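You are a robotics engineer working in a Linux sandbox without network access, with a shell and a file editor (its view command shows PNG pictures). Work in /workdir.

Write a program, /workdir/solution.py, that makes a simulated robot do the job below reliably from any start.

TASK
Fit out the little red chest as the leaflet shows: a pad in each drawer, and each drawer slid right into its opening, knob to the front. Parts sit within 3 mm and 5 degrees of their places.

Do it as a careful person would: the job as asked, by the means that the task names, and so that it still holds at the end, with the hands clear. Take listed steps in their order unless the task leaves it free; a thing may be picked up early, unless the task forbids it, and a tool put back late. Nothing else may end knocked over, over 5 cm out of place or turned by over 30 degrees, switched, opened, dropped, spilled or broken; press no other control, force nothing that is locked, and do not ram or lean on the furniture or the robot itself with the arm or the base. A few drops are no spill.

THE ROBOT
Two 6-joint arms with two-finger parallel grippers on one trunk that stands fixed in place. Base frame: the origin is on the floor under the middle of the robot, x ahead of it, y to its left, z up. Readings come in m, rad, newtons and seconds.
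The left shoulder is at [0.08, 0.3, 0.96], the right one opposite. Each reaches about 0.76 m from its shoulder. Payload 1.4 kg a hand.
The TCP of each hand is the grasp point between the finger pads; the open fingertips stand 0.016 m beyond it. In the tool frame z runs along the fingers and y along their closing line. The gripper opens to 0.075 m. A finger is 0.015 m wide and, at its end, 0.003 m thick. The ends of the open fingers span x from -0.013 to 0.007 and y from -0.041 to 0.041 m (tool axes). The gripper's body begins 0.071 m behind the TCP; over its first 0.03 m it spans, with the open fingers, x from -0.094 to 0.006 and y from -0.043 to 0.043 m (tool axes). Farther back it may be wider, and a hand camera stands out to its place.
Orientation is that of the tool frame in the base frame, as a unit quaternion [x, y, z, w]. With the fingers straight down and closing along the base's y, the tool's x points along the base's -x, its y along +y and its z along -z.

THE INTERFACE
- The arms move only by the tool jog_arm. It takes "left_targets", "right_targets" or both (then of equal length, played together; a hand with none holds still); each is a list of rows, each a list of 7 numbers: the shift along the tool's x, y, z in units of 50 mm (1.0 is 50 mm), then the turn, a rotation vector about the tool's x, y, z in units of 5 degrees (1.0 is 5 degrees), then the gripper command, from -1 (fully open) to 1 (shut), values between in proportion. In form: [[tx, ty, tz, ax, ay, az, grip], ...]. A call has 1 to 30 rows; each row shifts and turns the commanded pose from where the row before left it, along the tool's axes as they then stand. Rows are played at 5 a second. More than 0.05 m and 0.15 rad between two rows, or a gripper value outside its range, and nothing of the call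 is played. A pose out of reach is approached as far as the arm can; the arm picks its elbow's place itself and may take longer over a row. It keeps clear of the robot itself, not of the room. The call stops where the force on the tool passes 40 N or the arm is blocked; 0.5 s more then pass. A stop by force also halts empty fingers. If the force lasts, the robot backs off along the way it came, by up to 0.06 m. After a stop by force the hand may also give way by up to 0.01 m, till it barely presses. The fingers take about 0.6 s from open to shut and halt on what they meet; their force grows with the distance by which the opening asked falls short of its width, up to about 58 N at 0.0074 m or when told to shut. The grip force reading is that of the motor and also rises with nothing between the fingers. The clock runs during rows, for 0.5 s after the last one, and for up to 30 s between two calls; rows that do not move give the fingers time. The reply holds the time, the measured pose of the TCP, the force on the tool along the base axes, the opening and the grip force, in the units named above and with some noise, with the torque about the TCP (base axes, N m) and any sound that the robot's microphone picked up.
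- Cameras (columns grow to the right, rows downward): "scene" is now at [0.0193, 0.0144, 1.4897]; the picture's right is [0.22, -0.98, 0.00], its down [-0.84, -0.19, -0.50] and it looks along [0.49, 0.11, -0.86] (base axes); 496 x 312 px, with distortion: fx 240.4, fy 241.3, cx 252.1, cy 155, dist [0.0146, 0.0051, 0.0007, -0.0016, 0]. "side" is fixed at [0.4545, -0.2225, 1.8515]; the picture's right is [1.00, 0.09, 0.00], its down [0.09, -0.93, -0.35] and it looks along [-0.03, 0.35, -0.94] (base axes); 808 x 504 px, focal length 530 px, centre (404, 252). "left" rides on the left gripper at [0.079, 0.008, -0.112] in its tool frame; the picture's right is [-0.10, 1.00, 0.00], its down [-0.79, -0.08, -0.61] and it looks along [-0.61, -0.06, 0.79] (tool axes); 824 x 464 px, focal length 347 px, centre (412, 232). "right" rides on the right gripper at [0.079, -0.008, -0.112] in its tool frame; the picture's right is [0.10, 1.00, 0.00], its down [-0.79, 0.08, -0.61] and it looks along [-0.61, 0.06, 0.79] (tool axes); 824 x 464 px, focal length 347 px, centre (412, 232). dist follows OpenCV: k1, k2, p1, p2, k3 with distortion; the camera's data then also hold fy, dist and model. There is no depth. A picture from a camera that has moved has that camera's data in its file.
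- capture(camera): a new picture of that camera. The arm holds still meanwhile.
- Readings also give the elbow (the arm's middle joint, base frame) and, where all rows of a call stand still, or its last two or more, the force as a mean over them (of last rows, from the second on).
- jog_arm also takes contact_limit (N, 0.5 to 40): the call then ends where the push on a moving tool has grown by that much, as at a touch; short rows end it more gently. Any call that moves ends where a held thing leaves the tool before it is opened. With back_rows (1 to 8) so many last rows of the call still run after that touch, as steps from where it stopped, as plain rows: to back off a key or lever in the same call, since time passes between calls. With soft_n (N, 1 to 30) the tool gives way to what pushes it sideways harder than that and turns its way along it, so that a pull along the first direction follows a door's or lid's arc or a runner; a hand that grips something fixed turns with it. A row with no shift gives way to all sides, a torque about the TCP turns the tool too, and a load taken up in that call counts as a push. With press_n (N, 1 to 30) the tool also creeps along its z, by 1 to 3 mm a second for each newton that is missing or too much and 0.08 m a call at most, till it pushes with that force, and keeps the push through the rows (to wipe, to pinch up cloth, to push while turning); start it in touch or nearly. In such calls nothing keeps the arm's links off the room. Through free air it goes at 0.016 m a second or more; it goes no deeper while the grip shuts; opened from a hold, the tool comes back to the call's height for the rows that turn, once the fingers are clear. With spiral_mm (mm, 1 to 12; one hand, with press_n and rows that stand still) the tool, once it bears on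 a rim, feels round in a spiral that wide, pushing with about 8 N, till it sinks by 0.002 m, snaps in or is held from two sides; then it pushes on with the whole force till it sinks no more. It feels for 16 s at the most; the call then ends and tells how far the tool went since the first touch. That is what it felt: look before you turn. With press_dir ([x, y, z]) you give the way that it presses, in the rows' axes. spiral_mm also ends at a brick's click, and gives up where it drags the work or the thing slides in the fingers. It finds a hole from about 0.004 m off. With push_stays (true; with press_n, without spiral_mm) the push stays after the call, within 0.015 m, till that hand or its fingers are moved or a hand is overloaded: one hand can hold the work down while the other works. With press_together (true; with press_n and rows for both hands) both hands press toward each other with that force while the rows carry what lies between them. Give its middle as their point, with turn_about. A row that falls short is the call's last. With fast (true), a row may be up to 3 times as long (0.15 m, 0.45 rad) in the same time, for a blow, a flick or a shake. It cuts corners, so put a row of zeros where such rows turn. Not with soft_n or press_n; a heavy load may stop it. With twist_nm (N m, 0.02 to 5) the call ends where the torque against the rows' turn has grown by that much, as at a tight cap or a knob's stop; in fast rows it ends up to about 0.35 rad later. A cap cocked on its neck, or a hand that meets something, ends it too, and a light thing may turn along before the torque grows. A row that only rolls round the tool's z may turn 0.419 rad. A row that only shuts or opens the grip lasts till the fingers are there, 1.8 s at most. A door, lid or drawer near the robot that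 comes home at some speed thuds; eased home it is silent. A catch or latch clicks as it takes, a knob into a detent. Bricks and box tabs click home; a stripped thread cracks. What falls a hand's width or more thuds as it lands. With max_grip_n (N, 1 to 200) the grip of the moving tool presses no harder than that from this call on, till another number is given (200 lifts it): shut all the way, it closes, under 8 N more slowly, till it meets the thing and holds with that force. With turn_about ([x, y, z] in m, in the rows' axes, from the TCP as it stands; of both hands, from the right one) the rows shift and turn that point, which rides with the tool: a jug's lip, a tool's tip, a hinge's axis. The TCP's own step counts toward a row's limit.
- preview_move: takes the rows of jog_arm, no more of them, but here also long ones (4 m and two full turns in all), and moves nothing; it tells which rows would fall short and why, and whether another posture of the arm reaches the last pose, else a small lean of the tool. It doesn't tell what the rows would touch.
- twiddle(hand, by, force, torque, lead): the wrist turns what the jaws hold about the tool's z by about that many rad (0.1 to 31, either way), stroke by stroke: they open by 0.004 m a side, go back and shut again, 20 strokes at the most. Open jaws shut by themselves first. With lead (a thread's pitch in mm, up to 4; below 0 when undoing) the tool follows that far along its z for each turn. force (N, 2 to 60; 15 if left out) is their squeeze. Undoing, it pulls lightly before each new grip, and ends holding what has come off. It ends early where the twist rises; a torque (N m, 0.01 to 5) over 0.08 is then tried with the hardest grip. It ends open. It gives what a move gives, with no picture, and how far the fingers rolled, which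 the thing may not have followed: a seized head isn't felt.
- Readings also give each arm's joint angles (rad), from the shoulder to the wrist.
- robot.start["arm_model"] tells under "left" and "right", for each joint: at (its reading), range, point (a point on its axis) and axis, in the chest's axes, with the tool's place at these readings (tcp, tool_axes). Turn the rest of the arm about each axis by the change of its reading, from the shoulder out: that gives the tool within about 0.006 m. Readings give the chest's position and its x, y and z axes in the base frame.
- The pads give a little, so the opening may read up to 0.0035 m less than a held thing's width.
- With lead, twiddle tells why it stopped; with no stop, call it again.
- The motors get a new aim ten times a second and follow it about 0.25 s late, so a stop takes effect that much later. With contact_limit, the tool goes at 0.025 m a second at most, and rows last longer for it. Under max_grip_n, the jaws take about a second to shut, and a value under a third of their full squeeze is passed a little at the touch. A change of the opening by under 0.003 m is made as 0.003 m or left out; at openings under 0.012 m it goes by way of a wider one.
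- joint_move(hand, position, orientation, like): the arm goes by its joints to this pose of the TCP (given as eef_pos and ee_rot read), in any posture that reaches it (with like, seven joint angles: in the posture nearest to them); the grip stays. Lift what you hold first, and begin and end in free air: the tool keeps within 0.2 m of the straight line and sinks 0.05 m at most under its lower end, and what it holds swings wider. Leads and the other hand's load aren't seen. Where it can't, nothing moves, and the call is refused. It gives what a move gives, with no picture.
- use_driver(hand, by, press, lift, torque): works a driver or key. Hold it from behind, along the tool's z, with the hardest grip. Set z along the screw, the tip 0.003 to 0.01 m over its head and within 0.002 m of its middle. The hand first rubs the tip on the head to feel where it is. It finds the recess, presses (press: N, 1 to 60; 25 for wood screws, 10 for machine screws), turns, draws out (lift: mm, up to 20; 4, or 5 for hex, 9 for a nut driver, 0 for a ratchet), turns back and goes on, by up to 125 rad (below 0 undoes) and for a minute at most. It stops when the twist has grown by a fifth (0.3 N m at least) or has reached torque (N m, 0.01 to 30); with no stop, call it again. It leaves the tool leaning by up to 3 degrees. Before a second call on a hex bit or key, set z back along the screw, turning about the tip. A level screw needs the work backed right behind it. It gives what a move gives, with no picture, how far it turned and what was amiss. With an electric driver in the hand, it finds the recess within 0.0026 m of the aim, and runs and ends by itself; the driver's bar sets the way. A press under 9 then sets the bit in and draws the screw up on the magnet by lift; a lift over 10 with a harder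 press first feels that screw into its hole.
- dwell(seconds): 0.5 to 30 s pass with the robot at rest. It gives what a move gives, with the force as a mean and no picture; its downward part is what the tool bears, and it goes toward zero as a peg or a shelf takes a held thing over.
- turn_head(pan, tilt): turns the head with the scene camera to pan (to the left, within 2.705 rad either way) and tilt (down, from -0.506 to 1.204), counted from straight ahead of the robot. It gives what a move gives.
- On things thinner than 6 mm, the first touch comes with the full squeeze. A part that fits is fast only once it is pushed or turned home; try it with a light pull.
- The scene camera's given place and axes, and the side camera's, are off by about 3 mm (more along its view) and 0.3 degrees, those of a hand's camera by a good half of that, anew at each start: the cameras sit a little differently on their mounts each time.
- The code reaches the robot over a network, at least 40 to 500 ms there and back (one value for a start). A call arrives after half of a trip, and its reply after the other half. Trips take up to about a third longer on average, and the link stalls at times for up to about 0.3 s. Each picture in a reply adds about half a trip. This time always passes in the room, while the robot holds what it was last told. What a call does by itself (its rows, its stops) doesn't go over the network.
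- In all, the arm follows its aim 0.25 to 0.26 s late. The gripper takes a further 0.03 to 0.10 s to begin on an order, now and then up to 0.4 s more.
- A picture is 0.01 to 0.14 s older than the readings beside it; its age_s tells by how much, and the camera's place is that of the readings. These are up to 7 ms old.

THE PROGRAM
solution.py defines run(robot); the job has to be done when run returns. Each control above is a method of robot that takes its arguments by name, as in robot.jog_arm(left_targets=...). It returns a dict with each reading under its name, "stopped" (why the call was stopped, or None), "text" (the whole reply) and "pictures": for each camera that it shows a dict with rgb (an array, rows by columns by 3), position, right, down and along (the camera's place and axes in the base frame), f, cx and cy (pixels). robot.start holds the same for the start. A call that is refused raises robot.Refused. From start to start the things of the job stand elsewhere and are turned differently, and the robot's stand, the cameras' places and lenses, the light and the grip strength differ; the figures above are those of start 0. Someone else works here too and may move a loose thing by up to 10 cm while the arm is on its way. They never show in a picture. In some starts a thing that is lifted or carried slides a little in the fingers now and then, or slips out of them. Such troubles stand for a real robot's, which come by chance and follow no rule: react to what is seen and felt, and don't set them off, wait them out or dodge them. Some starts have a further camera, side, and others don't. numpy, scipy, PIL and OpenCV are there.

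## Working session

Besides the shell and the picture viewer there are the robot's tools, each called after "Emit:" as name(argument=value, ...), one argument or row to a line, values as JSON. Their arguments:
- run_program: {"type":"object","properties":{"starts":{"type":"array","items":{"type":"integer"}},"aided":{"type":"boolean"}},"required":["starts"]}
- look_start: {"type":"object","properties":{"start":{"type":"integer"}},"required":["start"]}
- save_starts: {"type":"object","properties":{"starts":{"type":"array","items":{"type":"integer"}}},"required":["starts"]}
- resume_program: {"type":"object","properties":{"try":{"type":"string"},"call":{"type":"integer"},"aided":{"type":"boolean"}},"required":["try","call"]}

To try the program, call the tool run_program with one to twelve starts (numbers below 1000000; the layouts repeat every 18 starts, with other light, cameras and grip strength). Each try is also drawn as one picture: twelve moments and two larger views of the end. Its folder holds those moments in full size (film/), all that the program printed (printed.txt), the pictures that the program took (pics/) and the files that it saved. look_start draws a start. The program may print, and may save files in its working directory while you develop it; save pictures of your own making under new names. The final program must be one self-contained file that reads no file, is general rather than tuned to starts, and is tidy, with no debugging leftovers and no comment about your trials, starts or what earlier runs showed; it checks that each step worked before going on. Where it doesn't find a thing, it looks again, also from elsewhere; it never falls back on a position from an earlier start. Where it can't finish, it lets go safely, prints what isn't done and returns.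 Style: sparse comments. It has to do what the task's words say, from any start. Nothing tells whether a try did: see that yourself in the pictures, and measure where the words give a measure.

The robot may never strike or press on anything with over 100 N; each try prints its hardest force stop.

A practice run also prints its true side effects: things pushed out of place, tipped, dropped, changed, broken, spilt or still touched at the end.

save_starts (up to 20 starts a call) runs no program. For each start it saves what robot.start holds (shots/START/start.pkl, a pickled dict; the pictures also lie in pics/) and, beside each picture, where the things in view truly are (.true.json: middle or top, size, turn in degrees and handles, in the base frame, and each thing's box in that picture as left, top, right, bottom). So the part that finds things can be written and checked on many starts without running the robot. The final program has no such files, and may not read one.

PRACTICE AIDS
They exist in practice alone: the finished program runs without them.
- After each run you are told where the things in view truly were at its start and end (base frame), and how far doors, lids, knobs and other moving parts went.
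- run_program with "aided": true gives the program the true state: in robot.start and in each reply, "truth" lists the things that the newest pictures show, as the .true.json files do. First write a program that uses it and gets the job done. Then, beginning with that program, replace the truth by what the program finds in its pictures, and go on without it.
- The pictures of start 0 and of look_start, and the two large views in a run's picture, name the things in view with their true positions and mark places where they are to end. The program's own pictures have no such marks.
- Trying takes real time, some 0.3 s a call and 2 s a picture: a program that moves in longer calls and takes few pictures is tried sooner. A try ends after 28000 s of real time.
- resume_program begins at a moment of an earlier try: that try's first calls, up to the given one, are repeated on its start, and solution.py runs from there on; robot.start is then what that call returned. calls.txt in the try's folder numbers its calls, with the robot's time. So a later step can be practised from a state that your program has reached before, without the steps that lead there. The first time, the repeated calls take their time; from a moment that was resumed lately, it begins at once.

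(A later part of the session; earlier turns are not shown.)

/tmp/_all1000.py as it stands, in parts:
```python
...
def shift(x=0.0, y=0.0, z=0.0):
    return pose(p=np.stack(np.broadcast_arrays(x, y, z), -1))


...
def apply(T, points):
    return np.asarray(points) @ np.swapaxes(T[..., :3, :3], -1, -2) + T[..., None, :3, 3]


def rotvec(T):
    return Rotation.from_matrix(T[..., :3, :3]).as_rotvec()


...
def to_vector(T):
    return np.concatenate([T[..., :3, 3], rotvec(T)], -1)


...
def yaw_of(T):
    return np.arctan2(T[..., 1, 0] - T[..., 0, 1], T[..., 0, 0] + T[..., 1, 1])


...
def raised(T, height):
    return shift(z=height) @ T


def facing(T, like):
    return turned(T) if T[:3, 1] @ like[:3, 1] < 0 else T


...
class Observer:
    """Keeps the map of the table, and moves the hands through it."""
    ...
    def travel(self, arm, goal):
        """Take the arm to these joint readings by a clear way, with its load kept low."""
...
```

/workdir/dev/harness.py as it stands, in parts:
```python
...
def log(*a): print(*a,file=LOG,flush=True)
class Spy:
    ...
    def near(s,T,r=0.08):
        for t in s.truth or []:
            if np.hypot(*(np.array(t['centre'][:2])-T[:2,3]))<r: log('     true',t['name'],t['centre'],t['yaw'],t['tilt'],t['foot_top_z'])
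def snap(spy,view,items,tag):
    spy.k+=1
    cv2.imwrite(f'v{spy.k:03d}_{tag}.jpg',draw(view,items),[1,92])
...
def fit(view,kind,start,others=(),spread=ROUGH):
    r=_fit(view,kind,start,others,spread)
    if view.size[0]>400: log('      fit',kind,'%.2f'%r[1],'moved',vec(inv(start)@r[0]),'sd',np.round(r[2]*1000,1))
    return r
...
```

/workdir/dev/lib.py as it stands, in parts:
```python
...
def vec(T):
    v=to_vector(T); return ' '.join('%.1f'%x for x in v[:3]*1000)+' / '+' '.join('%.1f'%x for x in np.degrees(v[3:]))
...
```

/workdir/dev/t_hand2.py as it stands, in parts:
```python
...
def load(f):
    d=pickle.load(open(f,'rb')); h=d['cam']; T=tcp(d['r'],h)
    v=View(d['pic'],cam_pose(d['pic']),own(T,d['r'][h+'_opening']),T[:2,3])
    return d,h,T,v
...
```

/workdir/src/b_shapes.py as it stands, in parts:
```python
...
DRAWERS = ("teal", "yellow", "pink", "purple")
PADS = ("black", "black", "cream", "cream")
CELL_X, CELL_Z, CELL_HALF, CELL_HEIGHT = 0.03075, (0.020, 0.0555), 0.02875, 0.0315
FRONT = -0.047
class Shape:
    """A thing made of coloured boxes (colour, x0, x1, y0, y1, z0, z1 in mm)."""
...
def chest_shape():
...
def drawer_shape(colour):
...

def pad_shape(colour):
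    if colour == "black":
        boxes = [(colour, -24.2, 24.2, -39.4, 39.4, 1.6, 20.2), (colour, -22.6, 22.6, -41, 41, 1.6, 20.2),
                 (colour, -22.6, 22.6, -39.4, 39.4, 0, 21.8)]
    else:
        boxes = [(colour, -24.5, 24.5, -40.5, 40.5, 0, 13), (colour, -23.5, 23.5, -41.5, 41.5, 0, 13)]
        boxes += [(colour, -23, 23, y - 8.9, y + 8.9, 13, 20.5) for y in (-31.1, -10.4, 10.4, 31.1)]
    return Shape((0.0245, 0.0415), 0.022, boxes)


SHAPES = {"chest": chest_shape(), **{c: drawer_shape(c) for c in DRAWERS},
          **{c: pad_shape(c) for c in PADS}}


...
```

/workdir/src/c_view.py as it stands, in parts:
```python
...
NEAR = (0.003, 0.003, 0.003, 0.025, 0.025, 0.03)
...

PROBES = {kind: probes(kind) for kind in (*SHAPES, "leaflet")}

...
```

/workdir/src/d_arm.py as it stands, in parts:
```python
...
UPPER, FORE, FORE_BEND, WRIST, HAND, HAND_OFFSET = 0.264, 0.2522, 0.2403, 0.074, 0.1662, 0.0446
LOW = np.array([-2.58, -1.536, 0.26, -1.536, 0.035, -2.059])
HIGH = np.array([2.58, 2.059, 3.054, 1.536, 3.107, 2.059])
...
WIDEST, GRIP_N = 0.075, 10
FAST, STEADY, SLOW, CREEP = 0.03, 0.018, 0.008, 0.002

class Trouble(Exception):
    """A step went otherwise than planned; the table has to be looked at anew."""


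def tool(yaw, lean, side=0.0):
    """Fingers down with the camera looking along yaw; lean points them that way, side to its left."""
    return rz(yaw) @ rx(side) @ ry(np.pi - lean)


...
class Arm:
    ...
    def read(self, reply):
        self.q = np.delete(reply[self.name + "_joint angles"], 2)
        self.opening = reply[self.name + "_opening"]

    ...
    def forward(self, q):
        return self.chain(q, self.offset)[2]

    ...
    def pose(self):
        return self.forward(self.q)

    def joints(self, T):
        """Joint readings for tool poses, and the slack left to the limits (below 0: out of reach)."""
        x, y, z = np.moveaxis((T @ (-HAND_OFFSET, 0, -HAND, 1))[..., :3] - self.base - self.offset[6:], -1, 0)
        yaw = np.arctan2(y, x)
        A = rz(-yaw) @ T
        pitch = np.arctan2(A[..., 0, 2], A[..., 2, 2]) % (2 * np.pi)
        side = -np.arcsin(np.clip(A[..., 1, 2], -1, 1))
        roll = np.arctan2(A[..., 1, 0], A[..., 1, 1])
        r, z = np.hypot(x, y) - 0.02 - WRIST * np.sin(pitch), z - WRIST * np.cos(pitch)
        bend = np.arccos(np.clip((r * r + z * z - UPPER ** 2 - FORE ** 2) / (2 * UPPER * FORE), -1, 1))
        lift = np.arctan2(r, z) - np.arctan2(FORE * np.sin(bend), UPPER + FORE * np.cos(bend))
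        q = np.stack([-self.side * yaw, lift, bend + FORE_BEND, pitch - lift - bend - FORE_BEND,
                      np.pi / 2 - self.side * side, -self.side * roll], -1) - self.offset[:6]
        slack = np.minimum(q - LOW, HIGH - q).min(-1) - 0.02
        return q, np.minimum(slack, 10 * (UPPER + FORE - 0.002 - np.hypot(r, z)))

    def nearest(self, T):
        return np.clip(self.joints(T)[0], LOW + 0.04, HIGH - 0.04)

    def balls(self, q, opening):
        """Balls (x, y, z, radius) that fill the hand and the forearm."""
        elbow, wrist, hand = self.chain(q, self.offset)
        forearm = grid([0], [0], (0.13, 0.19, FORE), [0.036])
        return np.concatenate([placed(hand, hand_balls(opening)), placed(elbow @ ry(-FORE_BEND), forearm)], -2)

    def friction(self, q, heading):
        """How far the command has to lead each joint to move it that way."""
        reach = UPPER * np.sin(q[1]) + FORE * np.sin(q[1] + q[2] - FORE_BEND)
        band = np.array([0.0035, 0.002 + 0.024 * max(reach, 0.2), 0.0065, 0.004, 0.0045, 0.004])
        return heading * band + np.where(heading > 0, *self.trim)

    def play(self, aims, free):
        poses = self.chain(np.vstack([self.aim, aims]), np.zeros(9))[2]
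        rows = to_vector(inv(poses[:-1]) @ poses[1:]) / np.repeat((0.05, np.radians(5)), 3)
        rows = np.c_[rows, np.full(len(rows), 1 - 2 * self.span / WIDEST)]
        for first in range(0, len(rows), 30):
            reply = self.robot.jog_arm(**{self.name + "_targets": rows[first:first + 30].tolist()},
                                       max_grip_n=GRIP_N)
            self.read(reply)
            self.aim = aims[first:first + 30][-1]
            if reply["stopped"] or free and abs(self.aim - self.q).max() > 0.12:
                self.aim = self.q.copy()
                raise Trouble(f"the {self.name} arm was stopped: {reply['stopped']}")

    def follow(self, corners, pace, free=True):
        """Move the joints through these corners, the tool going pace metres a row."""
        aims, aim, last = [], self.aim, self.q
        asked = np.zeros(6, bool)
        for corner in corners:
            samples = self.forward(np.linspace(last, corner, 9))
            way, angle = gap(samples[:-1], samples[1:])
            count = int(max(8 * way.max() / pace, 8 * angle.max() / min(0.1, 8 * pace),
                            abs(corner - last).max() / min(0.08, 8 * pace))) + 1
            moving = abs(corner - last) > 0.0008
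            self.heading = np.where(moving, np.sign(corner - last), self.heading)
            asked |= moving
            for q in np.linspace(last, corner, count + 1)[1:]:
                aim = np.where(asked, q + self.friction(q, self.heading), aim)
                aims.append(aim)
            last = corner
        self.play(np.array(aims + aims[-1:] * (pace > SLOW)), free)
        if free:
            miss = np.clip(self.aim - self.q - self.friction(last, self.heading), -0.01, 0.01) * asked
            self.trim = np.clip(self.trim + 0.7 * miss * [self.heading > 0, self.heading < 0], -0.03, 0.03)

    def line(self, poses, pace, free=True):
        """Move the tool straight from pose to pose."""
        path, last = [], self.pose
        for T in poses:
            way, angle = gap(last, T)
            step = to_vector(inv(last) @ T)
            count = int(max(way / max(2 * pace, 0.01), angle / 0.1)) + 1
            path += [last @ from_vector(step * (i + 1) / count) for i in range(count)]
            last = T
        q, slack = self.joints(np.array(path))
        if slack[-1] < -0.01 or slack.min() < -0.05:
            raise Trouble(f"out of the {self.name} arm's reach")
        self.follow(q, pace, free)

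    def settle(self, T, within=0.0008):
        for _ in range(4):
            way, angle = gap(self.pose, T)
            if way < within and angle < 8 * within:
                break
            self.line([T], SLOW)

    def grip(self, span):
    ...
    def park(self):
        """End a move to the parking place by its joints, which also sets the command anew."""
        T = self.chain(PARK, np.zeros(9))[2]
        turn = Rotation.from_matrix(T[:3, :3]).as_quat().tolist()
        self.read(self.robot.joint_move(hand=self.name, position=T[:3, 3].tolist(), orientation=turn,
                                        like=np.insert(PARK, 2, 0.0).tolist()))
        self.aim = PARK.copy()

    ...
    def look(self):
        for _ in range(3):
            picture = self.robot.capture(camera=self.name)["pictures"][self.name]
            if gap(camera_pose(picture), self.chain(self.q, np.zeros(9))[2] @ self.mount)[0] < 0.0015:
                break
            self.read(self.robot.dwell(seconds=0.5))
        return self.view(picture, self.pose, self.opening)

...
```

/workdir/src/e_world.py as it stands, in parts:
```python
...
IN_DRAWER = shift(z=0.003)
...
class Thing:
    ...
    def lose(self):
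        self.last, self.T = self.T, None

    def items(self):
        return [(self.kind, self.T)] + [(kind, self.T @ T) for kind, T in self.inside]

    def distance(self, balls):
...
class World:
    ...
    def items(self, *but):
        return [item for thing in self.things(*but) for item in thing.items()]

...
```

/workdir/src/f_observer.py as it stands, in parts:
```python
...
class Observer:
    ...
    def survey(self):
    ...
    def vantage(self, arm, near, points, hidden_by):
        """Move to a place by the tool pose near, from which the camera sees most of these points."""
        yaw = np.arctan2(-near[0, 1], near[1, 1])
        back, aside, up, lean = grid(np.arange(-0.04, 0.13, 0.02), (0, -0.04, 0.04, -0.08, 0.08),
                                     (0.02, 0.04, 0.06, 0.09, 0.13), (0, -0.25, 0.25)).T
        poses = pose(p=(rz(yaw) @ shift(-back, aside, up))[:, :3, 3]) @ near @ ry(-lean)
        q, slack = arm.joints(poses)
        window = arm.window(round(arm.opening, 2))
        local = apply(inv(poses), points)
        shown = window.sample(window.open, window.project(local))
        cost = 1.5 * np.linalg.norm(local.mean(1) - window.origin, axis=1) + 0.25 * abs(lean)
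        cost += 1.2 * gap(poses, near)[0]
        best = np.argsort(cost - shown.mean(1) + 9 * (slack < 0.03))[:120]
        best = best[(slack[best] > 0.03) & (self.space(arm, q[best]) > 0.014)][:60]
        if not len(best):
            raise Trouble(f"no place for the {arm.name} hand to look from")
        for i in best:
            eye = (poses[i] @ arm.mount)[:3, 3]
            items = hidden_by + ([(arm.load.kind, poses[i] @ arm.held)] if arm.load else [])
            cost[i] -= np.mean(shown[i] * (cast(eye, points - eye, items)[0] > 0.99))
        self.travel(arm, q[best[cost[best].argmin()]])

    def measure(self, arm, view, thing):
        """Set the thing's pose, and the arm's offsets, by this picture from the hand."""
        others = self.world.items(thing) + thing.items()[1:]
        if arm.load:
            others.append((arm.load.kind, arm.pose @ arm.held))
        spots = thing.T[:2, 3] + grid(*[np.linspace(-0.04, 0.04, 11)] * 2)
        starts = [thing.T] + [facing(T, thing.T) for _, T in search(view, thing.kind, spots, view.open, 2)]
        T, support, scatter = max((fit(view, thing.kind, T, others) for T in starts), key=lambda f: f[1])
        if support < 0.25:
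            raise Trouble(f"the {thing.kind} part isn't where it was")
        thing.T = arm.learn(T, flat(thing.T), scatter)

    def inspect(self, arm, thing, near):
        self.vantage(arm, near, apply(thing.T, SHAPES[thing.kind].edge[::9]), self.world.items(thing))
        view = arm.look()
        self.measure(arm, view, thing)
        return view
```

```bash
cd /workdir/runs/013_start13; cat log.txt | cut -c1-400
```

```text
x 0.5 [-0.    0.68  1.46  0.76  1.47 -0.39]
 daim -21 -16 20 | moved -3 -23 21 | left -11 7 -7 ; -11 7 -7 ; -11 7 -7 | err [ 1.8 -0.9  3.5]
 daim -23 58 -30 | moved -16 58 -32 | left -19 7 -5 ; -19 7 -5 ; -19 7 -5 | err [-0.6 -3.4 -2.8]
 daim 29 -20 7 | moved 2 -10 6 | left 9 -3 -3 ; 9 -3 -3 ; 9 -3 -3 | err [-1.2  1.3 -1. ]
 daim 11 -35 21 | moved 5 -21 8 | left 15 -17 10 ; 15 -17 10 ; 15 -15 10 | err [-0.2 -1.3 -0.6]
 daim -35 50 -32 | moved -5 30 -17 | left -15 5 -6 ; -17 5 -6 ; -17 5 -6 | err [-0.9  1.3 -0.9]
 daim 44 -43 21 | moved 8 -27 10 | left 18 -10 5 ; 18 -10 6 ; 18 -10 6 | err [ 0.8 -0.9  1.9]
 daim -60 64 -26 | moved -26 49 -14 | left -16 4 -6 ; -16 4 -6 ; -16 2 -6 | err [-1.4 -0.3 -0.9]
 daim 49 -55 32 | moved 18 -42 17 | left 15 -11 9 ; 15 -11 9 ; 14 -11 9 | err [ 0.3 -1.5 -1.4]
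 daim -55 66 -38 | moved -19 51 -26 | left -22 4 -3 ; -22 4 -3 ; -22 4 -3 | err [-0.3  0.2 -2.5]
 daim 45 -49 31 | moved 9 -32 21 | left 15 -12 7 ; 15 -12 9 ; 15 -12 9 | err [-0.3 -1.8 -0.7]
 daim 41 -59 17 | moved 42 -63 25 | left 14 -8 1 ; 14 -8 1 ; 14 -8 1 | err [-0.5 -0.1  0.2]
 daim -40 0 4 | moved -7 -7 12 | left -20 -1 -7 ; -20 -1 -7 ; -18 0 -7 | err [ 0.3 -0.6  2.8]
x 0.575 [ 0.    1.03  0.83  1.03  1.48 -0.39]
 daim -69 63 -21 | moved -29 39 -7 | left -22 9 -7 ; -18 6 -7 ; -18 6 -7 | err [0.  2.4 1.9]
 daim 70 -60 20 | moved 28 -30 0 | left 23 -25 13 ; 23 -24 10 ; 23 -24 10 | err [-0.7  5.3 -0.2]
 daim 0 -5 8 | moved 0 -2 0 | left 23 -27 18 ; 23 -27 18 ; 23 -27 18 | err [ 0.5 -0.4 -1.4]
 daim 6 -3 -26 | moved 7 -7 -17 | left 22 -23 10 ; 22 -25 10 ; 22 -23 10 | err [4.4 0.6 1.1]
 daim 5 -28 46 | moved 2 -23 40 | left 26 -27 16 ; 26 -27 16 ; 26 -27 16 | err [-0.8  2.   0.5]
 daim -72 93 -49 | moved -28 63 -24 | left -18 2 -10 ; -16 -2 -8 ; -16 -2 -8 | err [-3.8 -3.1  0.3]
 daim 116 -201 114 | moved 70 -164 89 | left 30 -38 18 ; 28 -32 14 ; 28 -32 14 | err [-1.7  0.2 -0.2]
 daim -97 164 -104 | moved -54 126 -83 | left -15 6 -7 ; -15 1 -6 ; -15 1 -6 | err [-0.3 -0.3  1.2]
 daim 49 6 -8 | moved 5 23 -23 | left 29 -16 9 ; 29 -16 9 ; 29 -16 9 | err [-1.7  1.3 -5.1]
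 daim -100 101 -45 | moved -65 101 -42 | left -6 -16 6 ; -6 -18 8 ; -6 -18 8 | err [-1.5 -1.1  0.6]
 daim 105 -139 65 | moved 67 -121 49 | left 32 -37 24 ; 32 -37 24 ; 32 -37 24 | err [ 1.1 -1.2  0.7]
 daim 1 -16 19 | moved 3 -19 25 | left 30 -34 18 ; 30 -34 18 ; 30 -33 18 | err [-0.3 -1.5  0.1]
```

```bash
cd /workdir
python - <<'E'
p='src/d_arm.py'; s=open(p).read()
s=s.replace("LOW = np.array([-2.58, -1.536, 0.26,","LOW = np.array([-2.58, -1.536, 0.55,")
s=s.replace('''        slack = np.minimum(q - LOW, HIGH - q).min(-1) - 0.02
        return q, np.minimum(slack, 10 * (UPPER + FORE - 0.002 - np.hypot(r, z)))
''','''        return q, np.minimum(q - LOW, HIGH - q).min(-1) - 0.02
''')
s=s.replace('''free and abs(self.aim - self.q).max() > 0.12:''','''free and gap(self.forward(self.aim), self.pose)[0] > 0.035:''')
s=s.replace('''            miss = np.clip(self.aim - self.q - self.friction(last, self.heading), -0.01, 0.01) * asked
            self.trim = np.clip(self.trim + 0.7 * miss * [self.heading > 0, self.heading < 0], -0.03, 0.03)
''','''            J = to_vector(inv(self.pose) @ self.forward(self.q + 1e-4 * np.eye(6))) * np.repeat((1e4, 1e3), 3)
            miss = self.aim - self.q - self.friction(last, self.heading)
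            miss = np.linalg.solve(J @ J.T + DAMP[0] ** 2 * np.eye(6), J @ J.T @ miss).clip(-0.008, 0.008) * asked
            self.trim = np.clip(self.trim + DAMP[1] * miss * [self.heading > 0, self.heading < 0], -0.02, 0.02)
''')
s=s.replace("class Trouble","DAMP=[0.1,0.7]\nclass Trouble")
open(p,'w').write(s)
E
cat > solution.py <<'E'
import sys
sys.path.insert(0,'/workdir/dev')
from harness import *
def run(robot):
    spy=Spy(robot); o=Observer(spy); w=o.world
    for a in o.arms: o.park(a)
    arm=o.arms[1]; L=[]
    for x in (0.46,0.55,0.58):
        A=shift(x,-0.3,0.86)@tool(0.4,0.26); o.travel(arm,arm.joints(A)[0]); log('x',x,arm.q)
        for d in ((0.001,0.7),(0.1,0.7),(0.1,0.35),(0.1,0.0)):
            DAMP[:]=d; arm.trim*=0; rng=np.random.default_rng(1); E=[]
            for i in range(7):
                B=shift(*rng.normal(size=3)*0.012)@A@rx(rng.normal()*.03)@ry(rng.normal()*.03); e=[]
                er=lambda T:np.linalg.norm(arm.pose[:3,3]-T[:3,3])*1000
                arm.line([B],SLOW); e.append(er(B))
                n=spy.n; arm.settle(B,0.001); e.append(er(B)); e.append(spy.n-n)
                C=shift(0.009,0.004,0)@B; arm.line([C],CREEP); e.append(er(C)); E.append(e)
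            E=np.array(E)[1:]; log('  ',d,'mean',E.mean(0),'max',E.max(0))
E
```

```text
(no output)
```

Emit:
run_program(
  starts=[13],
  aided=true,
)

```text
start 13: the program crashed; ended at 332 s after 285 calls; force stops 0; side effects: none; picture: runs/014_start13/film.png
truly, at the start (base frame, m): drawer chest case middle [0.547, 0.065, 0.785], turned -98.0 degrees; card drawer middle [0.442, -0.248, 0.755], turned -92.0 degrees; brooch pad middle [0.529, 0.199, 0.751], turned 84.0 degrees; card drawer middle [0.37, 0.176, 0.755], turned -90.0 degrees; brooch pad middle [0.578, -0.286, 0.751], turned -64.0 degrees; card drawer middle [0.375, -0.101, 0.755], turned -142.0 degrees; ring pad middle [0.55, 0.339, 0.751], turned -70.0 degrees; card drawer middle [0.403, 0.303, 0.755], turned 48.0 degrees; ring pad middle [0.503, -0.094, 0.751], turned -104.0 degrees; movement cover middle [0.485, -0.45, 0.756], turned 0.0 degrees; parts rest middle [0.51, -0.45, 0.747], turned 0.0 degrees
truly, at the end (base frame, m): drawer chest case middle [0.547, 0.065, 0.785], turned -98.0 degrees; card drawer middle [0.442, -0.248, 0.755], turned -92.0 degrees; brooch pad middle [0.529, 0.199, 0.751], turned 84.0 degrees; card drawer middle [0.37, 0.176, 0.755], turned -90.0 degrees; brooch pad middle [0.578, -0.286, 0.751], turned -64.0 degrees; card drawer middle [0.375, -0.101, 0.755], turned -142.0 degrees; ring pad middle [0.55, 0.339, 0.751], turned -70.0 degrees; card drawer middle [0.403, 0.303, 0.755], turned 48.0 degrees; ring pad middle [0.503, -0.094, 0.751], turned -104.0 degrees; wing knob middle [0.555, -0.45, 0.759], turned -90.0 degrees; parts rest middle [0.51, -0.45, 0.747], turned 0.0 degrees; movement cover middle [0.485, -0.45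, 0.756], turned 0.0 degrees; long divider middle [0.505, -0.54, 0.761], turned 0.0 degrees; short divider middle [0.505, -0.585, 0.761], turned 0.0 degrees; divider rack middle [0.505, -0.585, 0.748], turned -90.0 degrees; short divider middle [0.505, -0.63, 0.761], turned 0.0 degrees
Traceback (most recent call last):
  File "solution.py", line 15, in run
    arm.line([B],SLOW); e.append(er(B))
    ~~~~~~~~^^^^^^^^^^
  File "/tmp/_all1000.py", line 670, in line
    raise Trouble(f"out of the {self.name} arm's reach")
lib.Trouble: out of the right arm's reach
```

```bash
cd /workdir/runs/014_start13; cat log.txt | cut -c1-400
```

```text
x 0.46 [-0.    0.5   1.67  0.73  1.47 -0.39]
   (0.001, 0.7) mean [2.   1.27 2.5  1.1 ] max [3.19 3.24 4.   1.71]
   (0.1, 0.7) mean [2.33 0.86 2.5  1.51] max [3.29 1.06 4.   2.91]
   (0.1, 0.35) mean [1.74 1.   2.   1.44] max [2.66 1.97 4.   2.32]
   (0.1, 0.0) mean [3.33 3.01 3.83 2.93] max [4.52 5.16 4.   3.66]
x 0.55 [ 0.    0.85  1.08  0.96  1.47 -0.39]
   (0.001, 0.7) mean [3.37 1.44 3.33 1.9 ] max [5.89 2.17 4.   3.2 ]
   (0.1, 0.7) mean [2.34 0.66 2.17 1.68] max [3.39 0.89 4.   2.36]
   (0.1, 0.35) mean [1.97 1.46 3.   1.28] max [3.03 3.41 4.   1.86]
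   (0.1, 0.0) mean [2.9  1.97 4.   1.54] max [5.47 3.46 4.   2.55]
x 0.58 [ 0.    1.06  0.7   1.15  1.48 -0.39]
```

```bash
cd /workdir
python - <<'E'
p='src/d_arm.py'; s=open(p).read()
s=s.replace("LOW = np.array([-2.58, -1.536, 0.55,","LOW = np.array([-2.58, -1.536, 0.36,")
s=s.replace('''        return q, np.minimum(q - LOW, HIGH - q).min(-1) - 0.02
''','''        return q, np.minimum((q - LOW) * (1, 1, 0.25, 1, 1, 1), HIGH - q).min(-1) - 0.02
''')
s=s.replace("DAMP[0] ** 2","0.1 ** 2").replace("DAMP[1]","0.55").replace("DAMP=[0.1,0.7]\n","")
s=s.replace("np.clip(self.joints(T)[0], LOW + 0.04, HIGH - 0.04)","np.clip(self.joints(T)[0], LOW + (0.04, 0.04, 0.2, 0.04, 0.04, 0.04), HIGH - 0.04)")
s=s.replace("if slack[-1] < -0.01 or slack.min() < -0.05:","if slack.min() < -0.015:")
s=s.replace("def settle(self, T, within=0.0008):","def settle(self, T, within=0.001):")
open(p,'w').write(s)
p='src/b_shapes.py'; s=open(p).read()
s=s.replace('''def pad_shape(colour):''','''def pad_shape(colour, squeeze=1.0):''')
s=s.replace('''    return Shape((0.0245, 0.0415), 0.022, boxes)''','''    return Shape((0.0245 * squeeze, 0.0415), 0.022, [(c, a * squeeze, b * squeeze, *rest) for c, a, b, *rest in boxes])''')
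s=s.replace('''SHAPES = {"chest": chest_shape(), **{c: drawer_shape(c) for c in DRAWERS},
          **{c: pad_shape(c) for c in PADS}}
''','''# The pads are foam and get narrower in the grip.
IN_HAND = {**{c: c for c in DRAWERS}, **{c: "squeezed " + c for c in PADS}}
SHAPES = {"chest": chest_shape(), **{c: drawer_shape(c) for c in DRAWERS}, **{c: pad_shape(c) for c in PADS},
          **{IN_HAND[c]: pad_shape(c, 0.72) for c in PADS}}
''')
open(p,'w').write(s)
p='src/c_view.py'; s=open(p).read()
s=s.replace('''for kind in (*SHAPES, "leaflet")}''','''for kind in ("chest", "leaflet", *DRAWERS, *PADS)}''')
open(p,'w').write(s)
p='src/d_arm.py'; s=open(p).read()
s=s.replace('''    def balls(self, q, opening):''','''    def carried(self, T):
        """The load as items, with the tool at T."""
        return self.load.items(T @ self.held, IN_HAND[self.load.kind]) if self.load else []

    def balls(self, q, opening):''')
open(p,'w').write(s)
p='src/e_world.py'; s=open(p).read()
s=s.replace('''    def items(self):
        return [(self.kind, self.T)] + [(kind, self.T @ T) for kind, T in self.inside]
''','''    def items(self, T=None, kind=None):
        T = self.T if T is None else T
        return [(kind or self.kind, T)] + [(inner, T @ place) for inner, place in self.inside]
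''')
open(p,'w').write(s)
p='src/f_observer.py'; s=open(p).read()
s=s.replace('''            items = hidden_by + ([(arm.load.kind, poses[i] @ arm.held)] if arm.load else [])
''','''            items = hidden_by + arm.carried(poses[i])
''')
s=s.replace('''        others = self.world.items(thing) + thing.items()[1:]
        if arm.load:
            others.append((arm.load.kind, arm.pose @ arm.held))
''','''        others = self.world.items(thing) + thing.items()[1:] + arm.carried(arm.pose)
''')
open(p,'w').write(s)
E
cat > src/g_motions.py <<'E'


# ---------------------------------------------------------------- the hand's paths round the things

def grasp_pose(kind, end, lean, along):
    """The tool in a part's frame: fingers on its long sides at along, the camera facing that end."""
    tips = 0.007 if kind in DRAWERS else 0.010
    sin, cos = np.sin(lean), np.cos(lean)
    at = shift(0, along - end * (0.010 * sin + 0.003 * cos), tips + 0.016 * cos + 0.003 * abs(sin))
    return at @ tool(end * np.pi / 2, lean)


def filling(end):
    """A pad's poses in its drawer's frame: one end dips in, finds that wall, and the other follows."""
    inside, depth, pitch = np.array([(0.008, -0.015, 0.2), (0.008, 0.008, 0.2), (-0.002, 0.008, 0.2),
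                                     (-0.004, 0.007, 0)]).T
    return shift(0, end * (0.042 - inside), 0.030 - depth) @ rx(-end * pitch) @ shift(y=-end * 0.0415)


def home(cell):
    return shift(CELL_X * (-1, 1)[cell % 2], FRONT + 0.045, CELL_Z[cell // 2])


def sliding(cell, side):
    """A drawer's poses in the chest's frame: a lower corner enters first and settles into the cell's."""
    wall, depth, floor, yaw, pitch = np.array([
        (0.005, -0.022, 0.005, 0.13, 0.12), (0.005, -0.008, 0.005, 0.13, 0.12), (0.005, 0.005, 0.005, 0.13, 0.12),
        (0.002, 0.005, -0.001, 0.13, 0.12), (-0.001, 0.009, -0.001, 0.13, 0.1), (-0.001, 0.014, -0.001, 0.04, 0.05),
        (0.0, 0.024, 0.0, 0, 0.01), (0.0007, 0.048, 0.0005, 0, 0)]).T
    corner = home(cell) @ shift(side * (CELL_HALF - wall), depth - 0.045, floor)
    return corner @ rz(side * yaw) @ rx(pitch) @ shift(-side * 0.028, -0.045)


def poking(lean):
    """The tool in a drawer's frame, with the edge of its shut fingers on the knob."""
    return shift(0, -0.060, 0.015) @ tool(np.pi / 2, lean) @ shift(0.016, 0, -0.0085)
E
cat > solution.py <<'E'
import sys
sys.path.insert(0,'/workdir/dev')
from harness import *
def run(robot):
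    spy=Spy(robot); o=Observer(spy); w=o.world
    for a in o.arms: o.park(a)
    o.survey()
    def regard(arm,v,spread=NEAR):
        (kind,T),*rest=arm.carried(arm.pose); T,sup,sd=fit(v,kind,T,w.items()+rest,spread); arm.held=inv(arm.pose)@T
    def pick(arm,thing,G):
        arm.grip(WIDEST)
        v=o.inspect(arm,thing,thing.T@G); at=thing.T@G
        arm.line([raised(at,0.03)],STEADY); arm.line([at],SLOW); arm.settle(at,0.002); log(' at',vec(inv(at)@arm.pose))
        held=inv(arm.pose)@thing.T
        arm.grip(0.0); log(' grip',arm.opening,spy.last[arm.name+'_finger_force'],vec(inv(at)@arm.pose))
        arm.load,arm.held=thing,held; thing.lose()
        arm.line([raised(arm.pose,0.04)],SLOW); log(' grip',arm.opening)
        v=arm.look(); regard(arm,v); snap(spy,v,arm.carried(arm.pose),'held'); spy.near(arm.pose@arm.held); log(' held',vec(arm.held@G))
    def fill(arm,drawer,pad,end):
        def path(): 
            F=np.eye(4) if (arm.pose@arm.held)[:3,1]@drawer.T[:3,1]>0 else rz(np.pi)
            return drawer.T@filling(end)@F@inv(arm.held)
        v=o.inspect(arm,drawer,path()[0]); P=path()
        o.travel(arm,arm.joints(P[0])[0]); arm.settle(P[0],0.002)
        arm.line(P[1:2],SLOW); arm.settle(P[1],0.002); arm.line(P[2:],CREEP,False); v=arm.look(); snap(spy,v,[],'in'); spy.near(drawer.T)
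        arm.grip(0.062); arm.load=None; w.parts.remove(pad); drawer.inside=[(pad.kind,IN_DRAWER)]
        arm.line([raised(arm.pose,0.04)],SLOW); v=o.inspect(arm,drawer,P[-1]); spy.near(drawer.T)
        T,sup,sd=fit(v,pad.kind,drawer.T@IN_DRAWER,w.items(drawer)+[(drawer.kind,drawer.T)],NEAR)
    def slide(arm,drawer,cell,side):
        ch=w.chest; path=lambda: ch.T@sliding(cell,side)@inv(arm.held)
        v=o.inspect(arm,ch,path()[0]); snap(spy,v,[],'chest'); P=path()
        o.travel(arm,arm.joints(P[0])[0])
        def check(tag,learn=False):
            v=arm.look(); H=arm.held; regard(arm,v); C,sup,sd=fit(v,'chest',ch.T,arm.carried(arm.pose)+ch.items()[1:],NEAR); D=arm.pose@arm.held
            snap(spy,v,[('chest',C)]+arm.carried(arm.pose),tag)
            rel=inv(C@home(cell))@D
            log(tag,spy.n,'corner',np.round(apply(rel,[side*0.028,0.045,0])[0]*1000-(side*28.75,-45,0),1),np.round(np.degrees(rotvec(rel)),1),'force',spy.last[arm.name+'_force']); spy.near(D,0.13)
            if learn: ch.T=C
            else: arm.held=H
        check('p0',True); P=path(); arm.line(P[1:2],SLOW); arm.settle(P[1]); check('p1',True); P=path()
        for i in range(2,len(P)): arm.line(P[i:i+1],CREEP,False); check('p%d'%i)
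        arm.grip(0.068); arm.load=None; w.parts.remove(drawer)
        out=ch.T@home(cell)@shift(y=-0.042); ch.inside+=drawer.items(inv(ch.T)@out)
        K=poking(0.6)
        arm.line([raised(arm.pose,0.03),raised(out@shift(y=-0.02)@K,0.03)],SLOW); arm.grip(0.006)
        arm.line([out@shift(y=-0.012)@K],SLOW); arm.settle(out@shift(y=-0.012)@K); v=arm.look(); snap(spy,v,[],'k0'); spy.near(ch.T,0.13)
        for y in (-0.01,0.0,0.004):
            T=ch.T@home(cell)@shift(y=y)@K; arm.line([T],0.004,False); v=arm.look(); snap(spy,v,[],'k'); log('poke',y,vec(inv(T)@arm.pose),spy.last[arm.name+'_force'],spy.last['text'][-100:]); spy.near(ch.T,0.13)
        arm.line([out@K],SLOW); ch.inside[-2:]=drawer.items(home(cell))
    arm=o.arms[1]
    drawer=w.parts[0]; pad=min([p for p in w.parts if p.kind=='black'],key=lambda p:p.T[1,3])
    pick(arm,pad,grasp_pose('black',1 if pad.T[0,1]>0 else -1,0.35,0)); fill(arm,drawer,pad,1 if drawer.T[0,1]>0 else -1)
    pick(arm,drawer,grasp_pose('teal',1,0.55,-0.03)) if drawer.T[0,1]>0 else log('knob away')
    log('yaw',yaw_of(drawer.last if drawer.T is None else drawer.T))
    if drawer.T is None: slide(arm,drawer,0,1)
E
python - <<'E'
import sys; sys.path.insert(0,'/workdir/dev')
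from lib import *
K=pickle.load(open('/workdir/dev/kinds.pkl','rb'))
for k,T in K[13]: print(k,vec(T),T[:2,1])
E
```

```text
chest 547.0 65.0 740.0 / -0.0 -0.0 -98.0 [ 0.99 -0.14]
teal 449.5 -248.3 740.0 / -0.0 -0.0 -92.0 [ 1.   -0.03]
black 529.0 199.0 740.0 / 0.0 0.0 84.0 [-0.99  0.1 ]
yellow 377.5 176.0 740.0 / 0.0 0.0 -90.0 [1. 0.]
black 578.0 -286.0 740.0 / 0.0 0.0 -64.0 [0.9  0.44]
pink 379.6 -106.9 740.0 / -0.0 -0.0 -142.0 [ 0.62 -0.79]
cream 550.0 339.0 740.0 / 0.0 0.0 -70.0 [0.94 0.34]
purple 397.4 308.0 740.0 / 0.0 0.0 48.0 [-0.74  0.67]
cream 503.0 -94.0 740.0 / -0.0 -0.0 -104.0 [ 0.97 -0.24]
```

```bash
cd /workdir; python - <<'E'
s=open('solution.py').read()
i=s.index("    arm=o.arms[1]\n")
s=s[:i]+'''    w.chest.T=facing(w.chest.T,rz(-np.pi/2))
    parts=list(w.parts)
    for arm,k,cell in ((o.arms[0],1,1),(o.arms[1],0,0)):
        drawer=parts[k]; pad=min([p for p in w.parts if p.kind=='black'],key=lambda p:-arm.side*p.T[1,3])
        pick(arm,pad,grasp_pose('black',1 if pad.T[0,1]>0 else -1,0.35,0)); fill(arm,drawer,pad,1 if drawer.T[0,1]>0 else -1)
        pick(arm,drawer,grasp_pose('teal',1,0.55,-0.03))
        slide(arm,drawer,cell,1)
'''
open('solution.py','w').write(s)
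E
```

```text
(no output)
```

Emit:
run_program(
  starts=[13],
  aided=true,
)

```text
start 13: the program ran to its end; ended at 219 s after 145 calls; force stops 0; side effects: none; picture: runs/015_start13/film.png
truly, at the start (base frame, m): drawer chest case middle [0.547, 0.065, 0.785], turned -98.0 degrees; card drawer middle [0.442, -0.248, 0.755], turned -92.0 degrees; brooch pad middle [0.529, 0.199, 0.751], turned 84.0 degrees; card drawer middle [0.37, 0.176, 0.755], turned -90.0 degrees; brooch pad middle [0.578, -0.286, 0.751], turned -64.0 degrees; card drawer middle [0.375, -0.101, 0.755], turned -142.0 degrees; ring pad middle [0.55, 0.339, 0.751], turned -70.0 degrees; card drawer middle [0.403, 0.303, 0.755], turned 48.0 degrees; ring pad middle [0.503, -0.094, 0.751], turned -104.0 degrees; movement cover middle [0.485, -0.45, 0.756], turned 0.0 degrees; parts rest middle [0.51, -0.45, 0.747], turned 0.0 degrees
truly, at the end (base frame, m): drawer chest case middle [0.551, 0.065, 0.785], turned -97.0 degrees; card drawer middle [0.546, 0.098, 0.775], turned -97.0 degrees; brooch pad middle [0.542, 0.035, 0.774], turned 82.0 degrees; card drawer middle [0.535, 0.036, 0.775], turned -98.0 degrees; brooch pad middle [0.552, 0.097, 0.774], turned -97.0 degrees; card drawer middle [0.375, -0.101, 0.755], turned -142.0 degrees; ring pad middle [0.55, 0.339, 0.751], turned -70.0 degrees; card drawer middle [0.403, 0.303, 0.755], turned 48.0 degrees; ring pad middle [0.503, -0.094, 0.751], turned -104.0 degrees; leaflet middle [0.812, 0.091, 0.873], turned -95.0 degrees
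```

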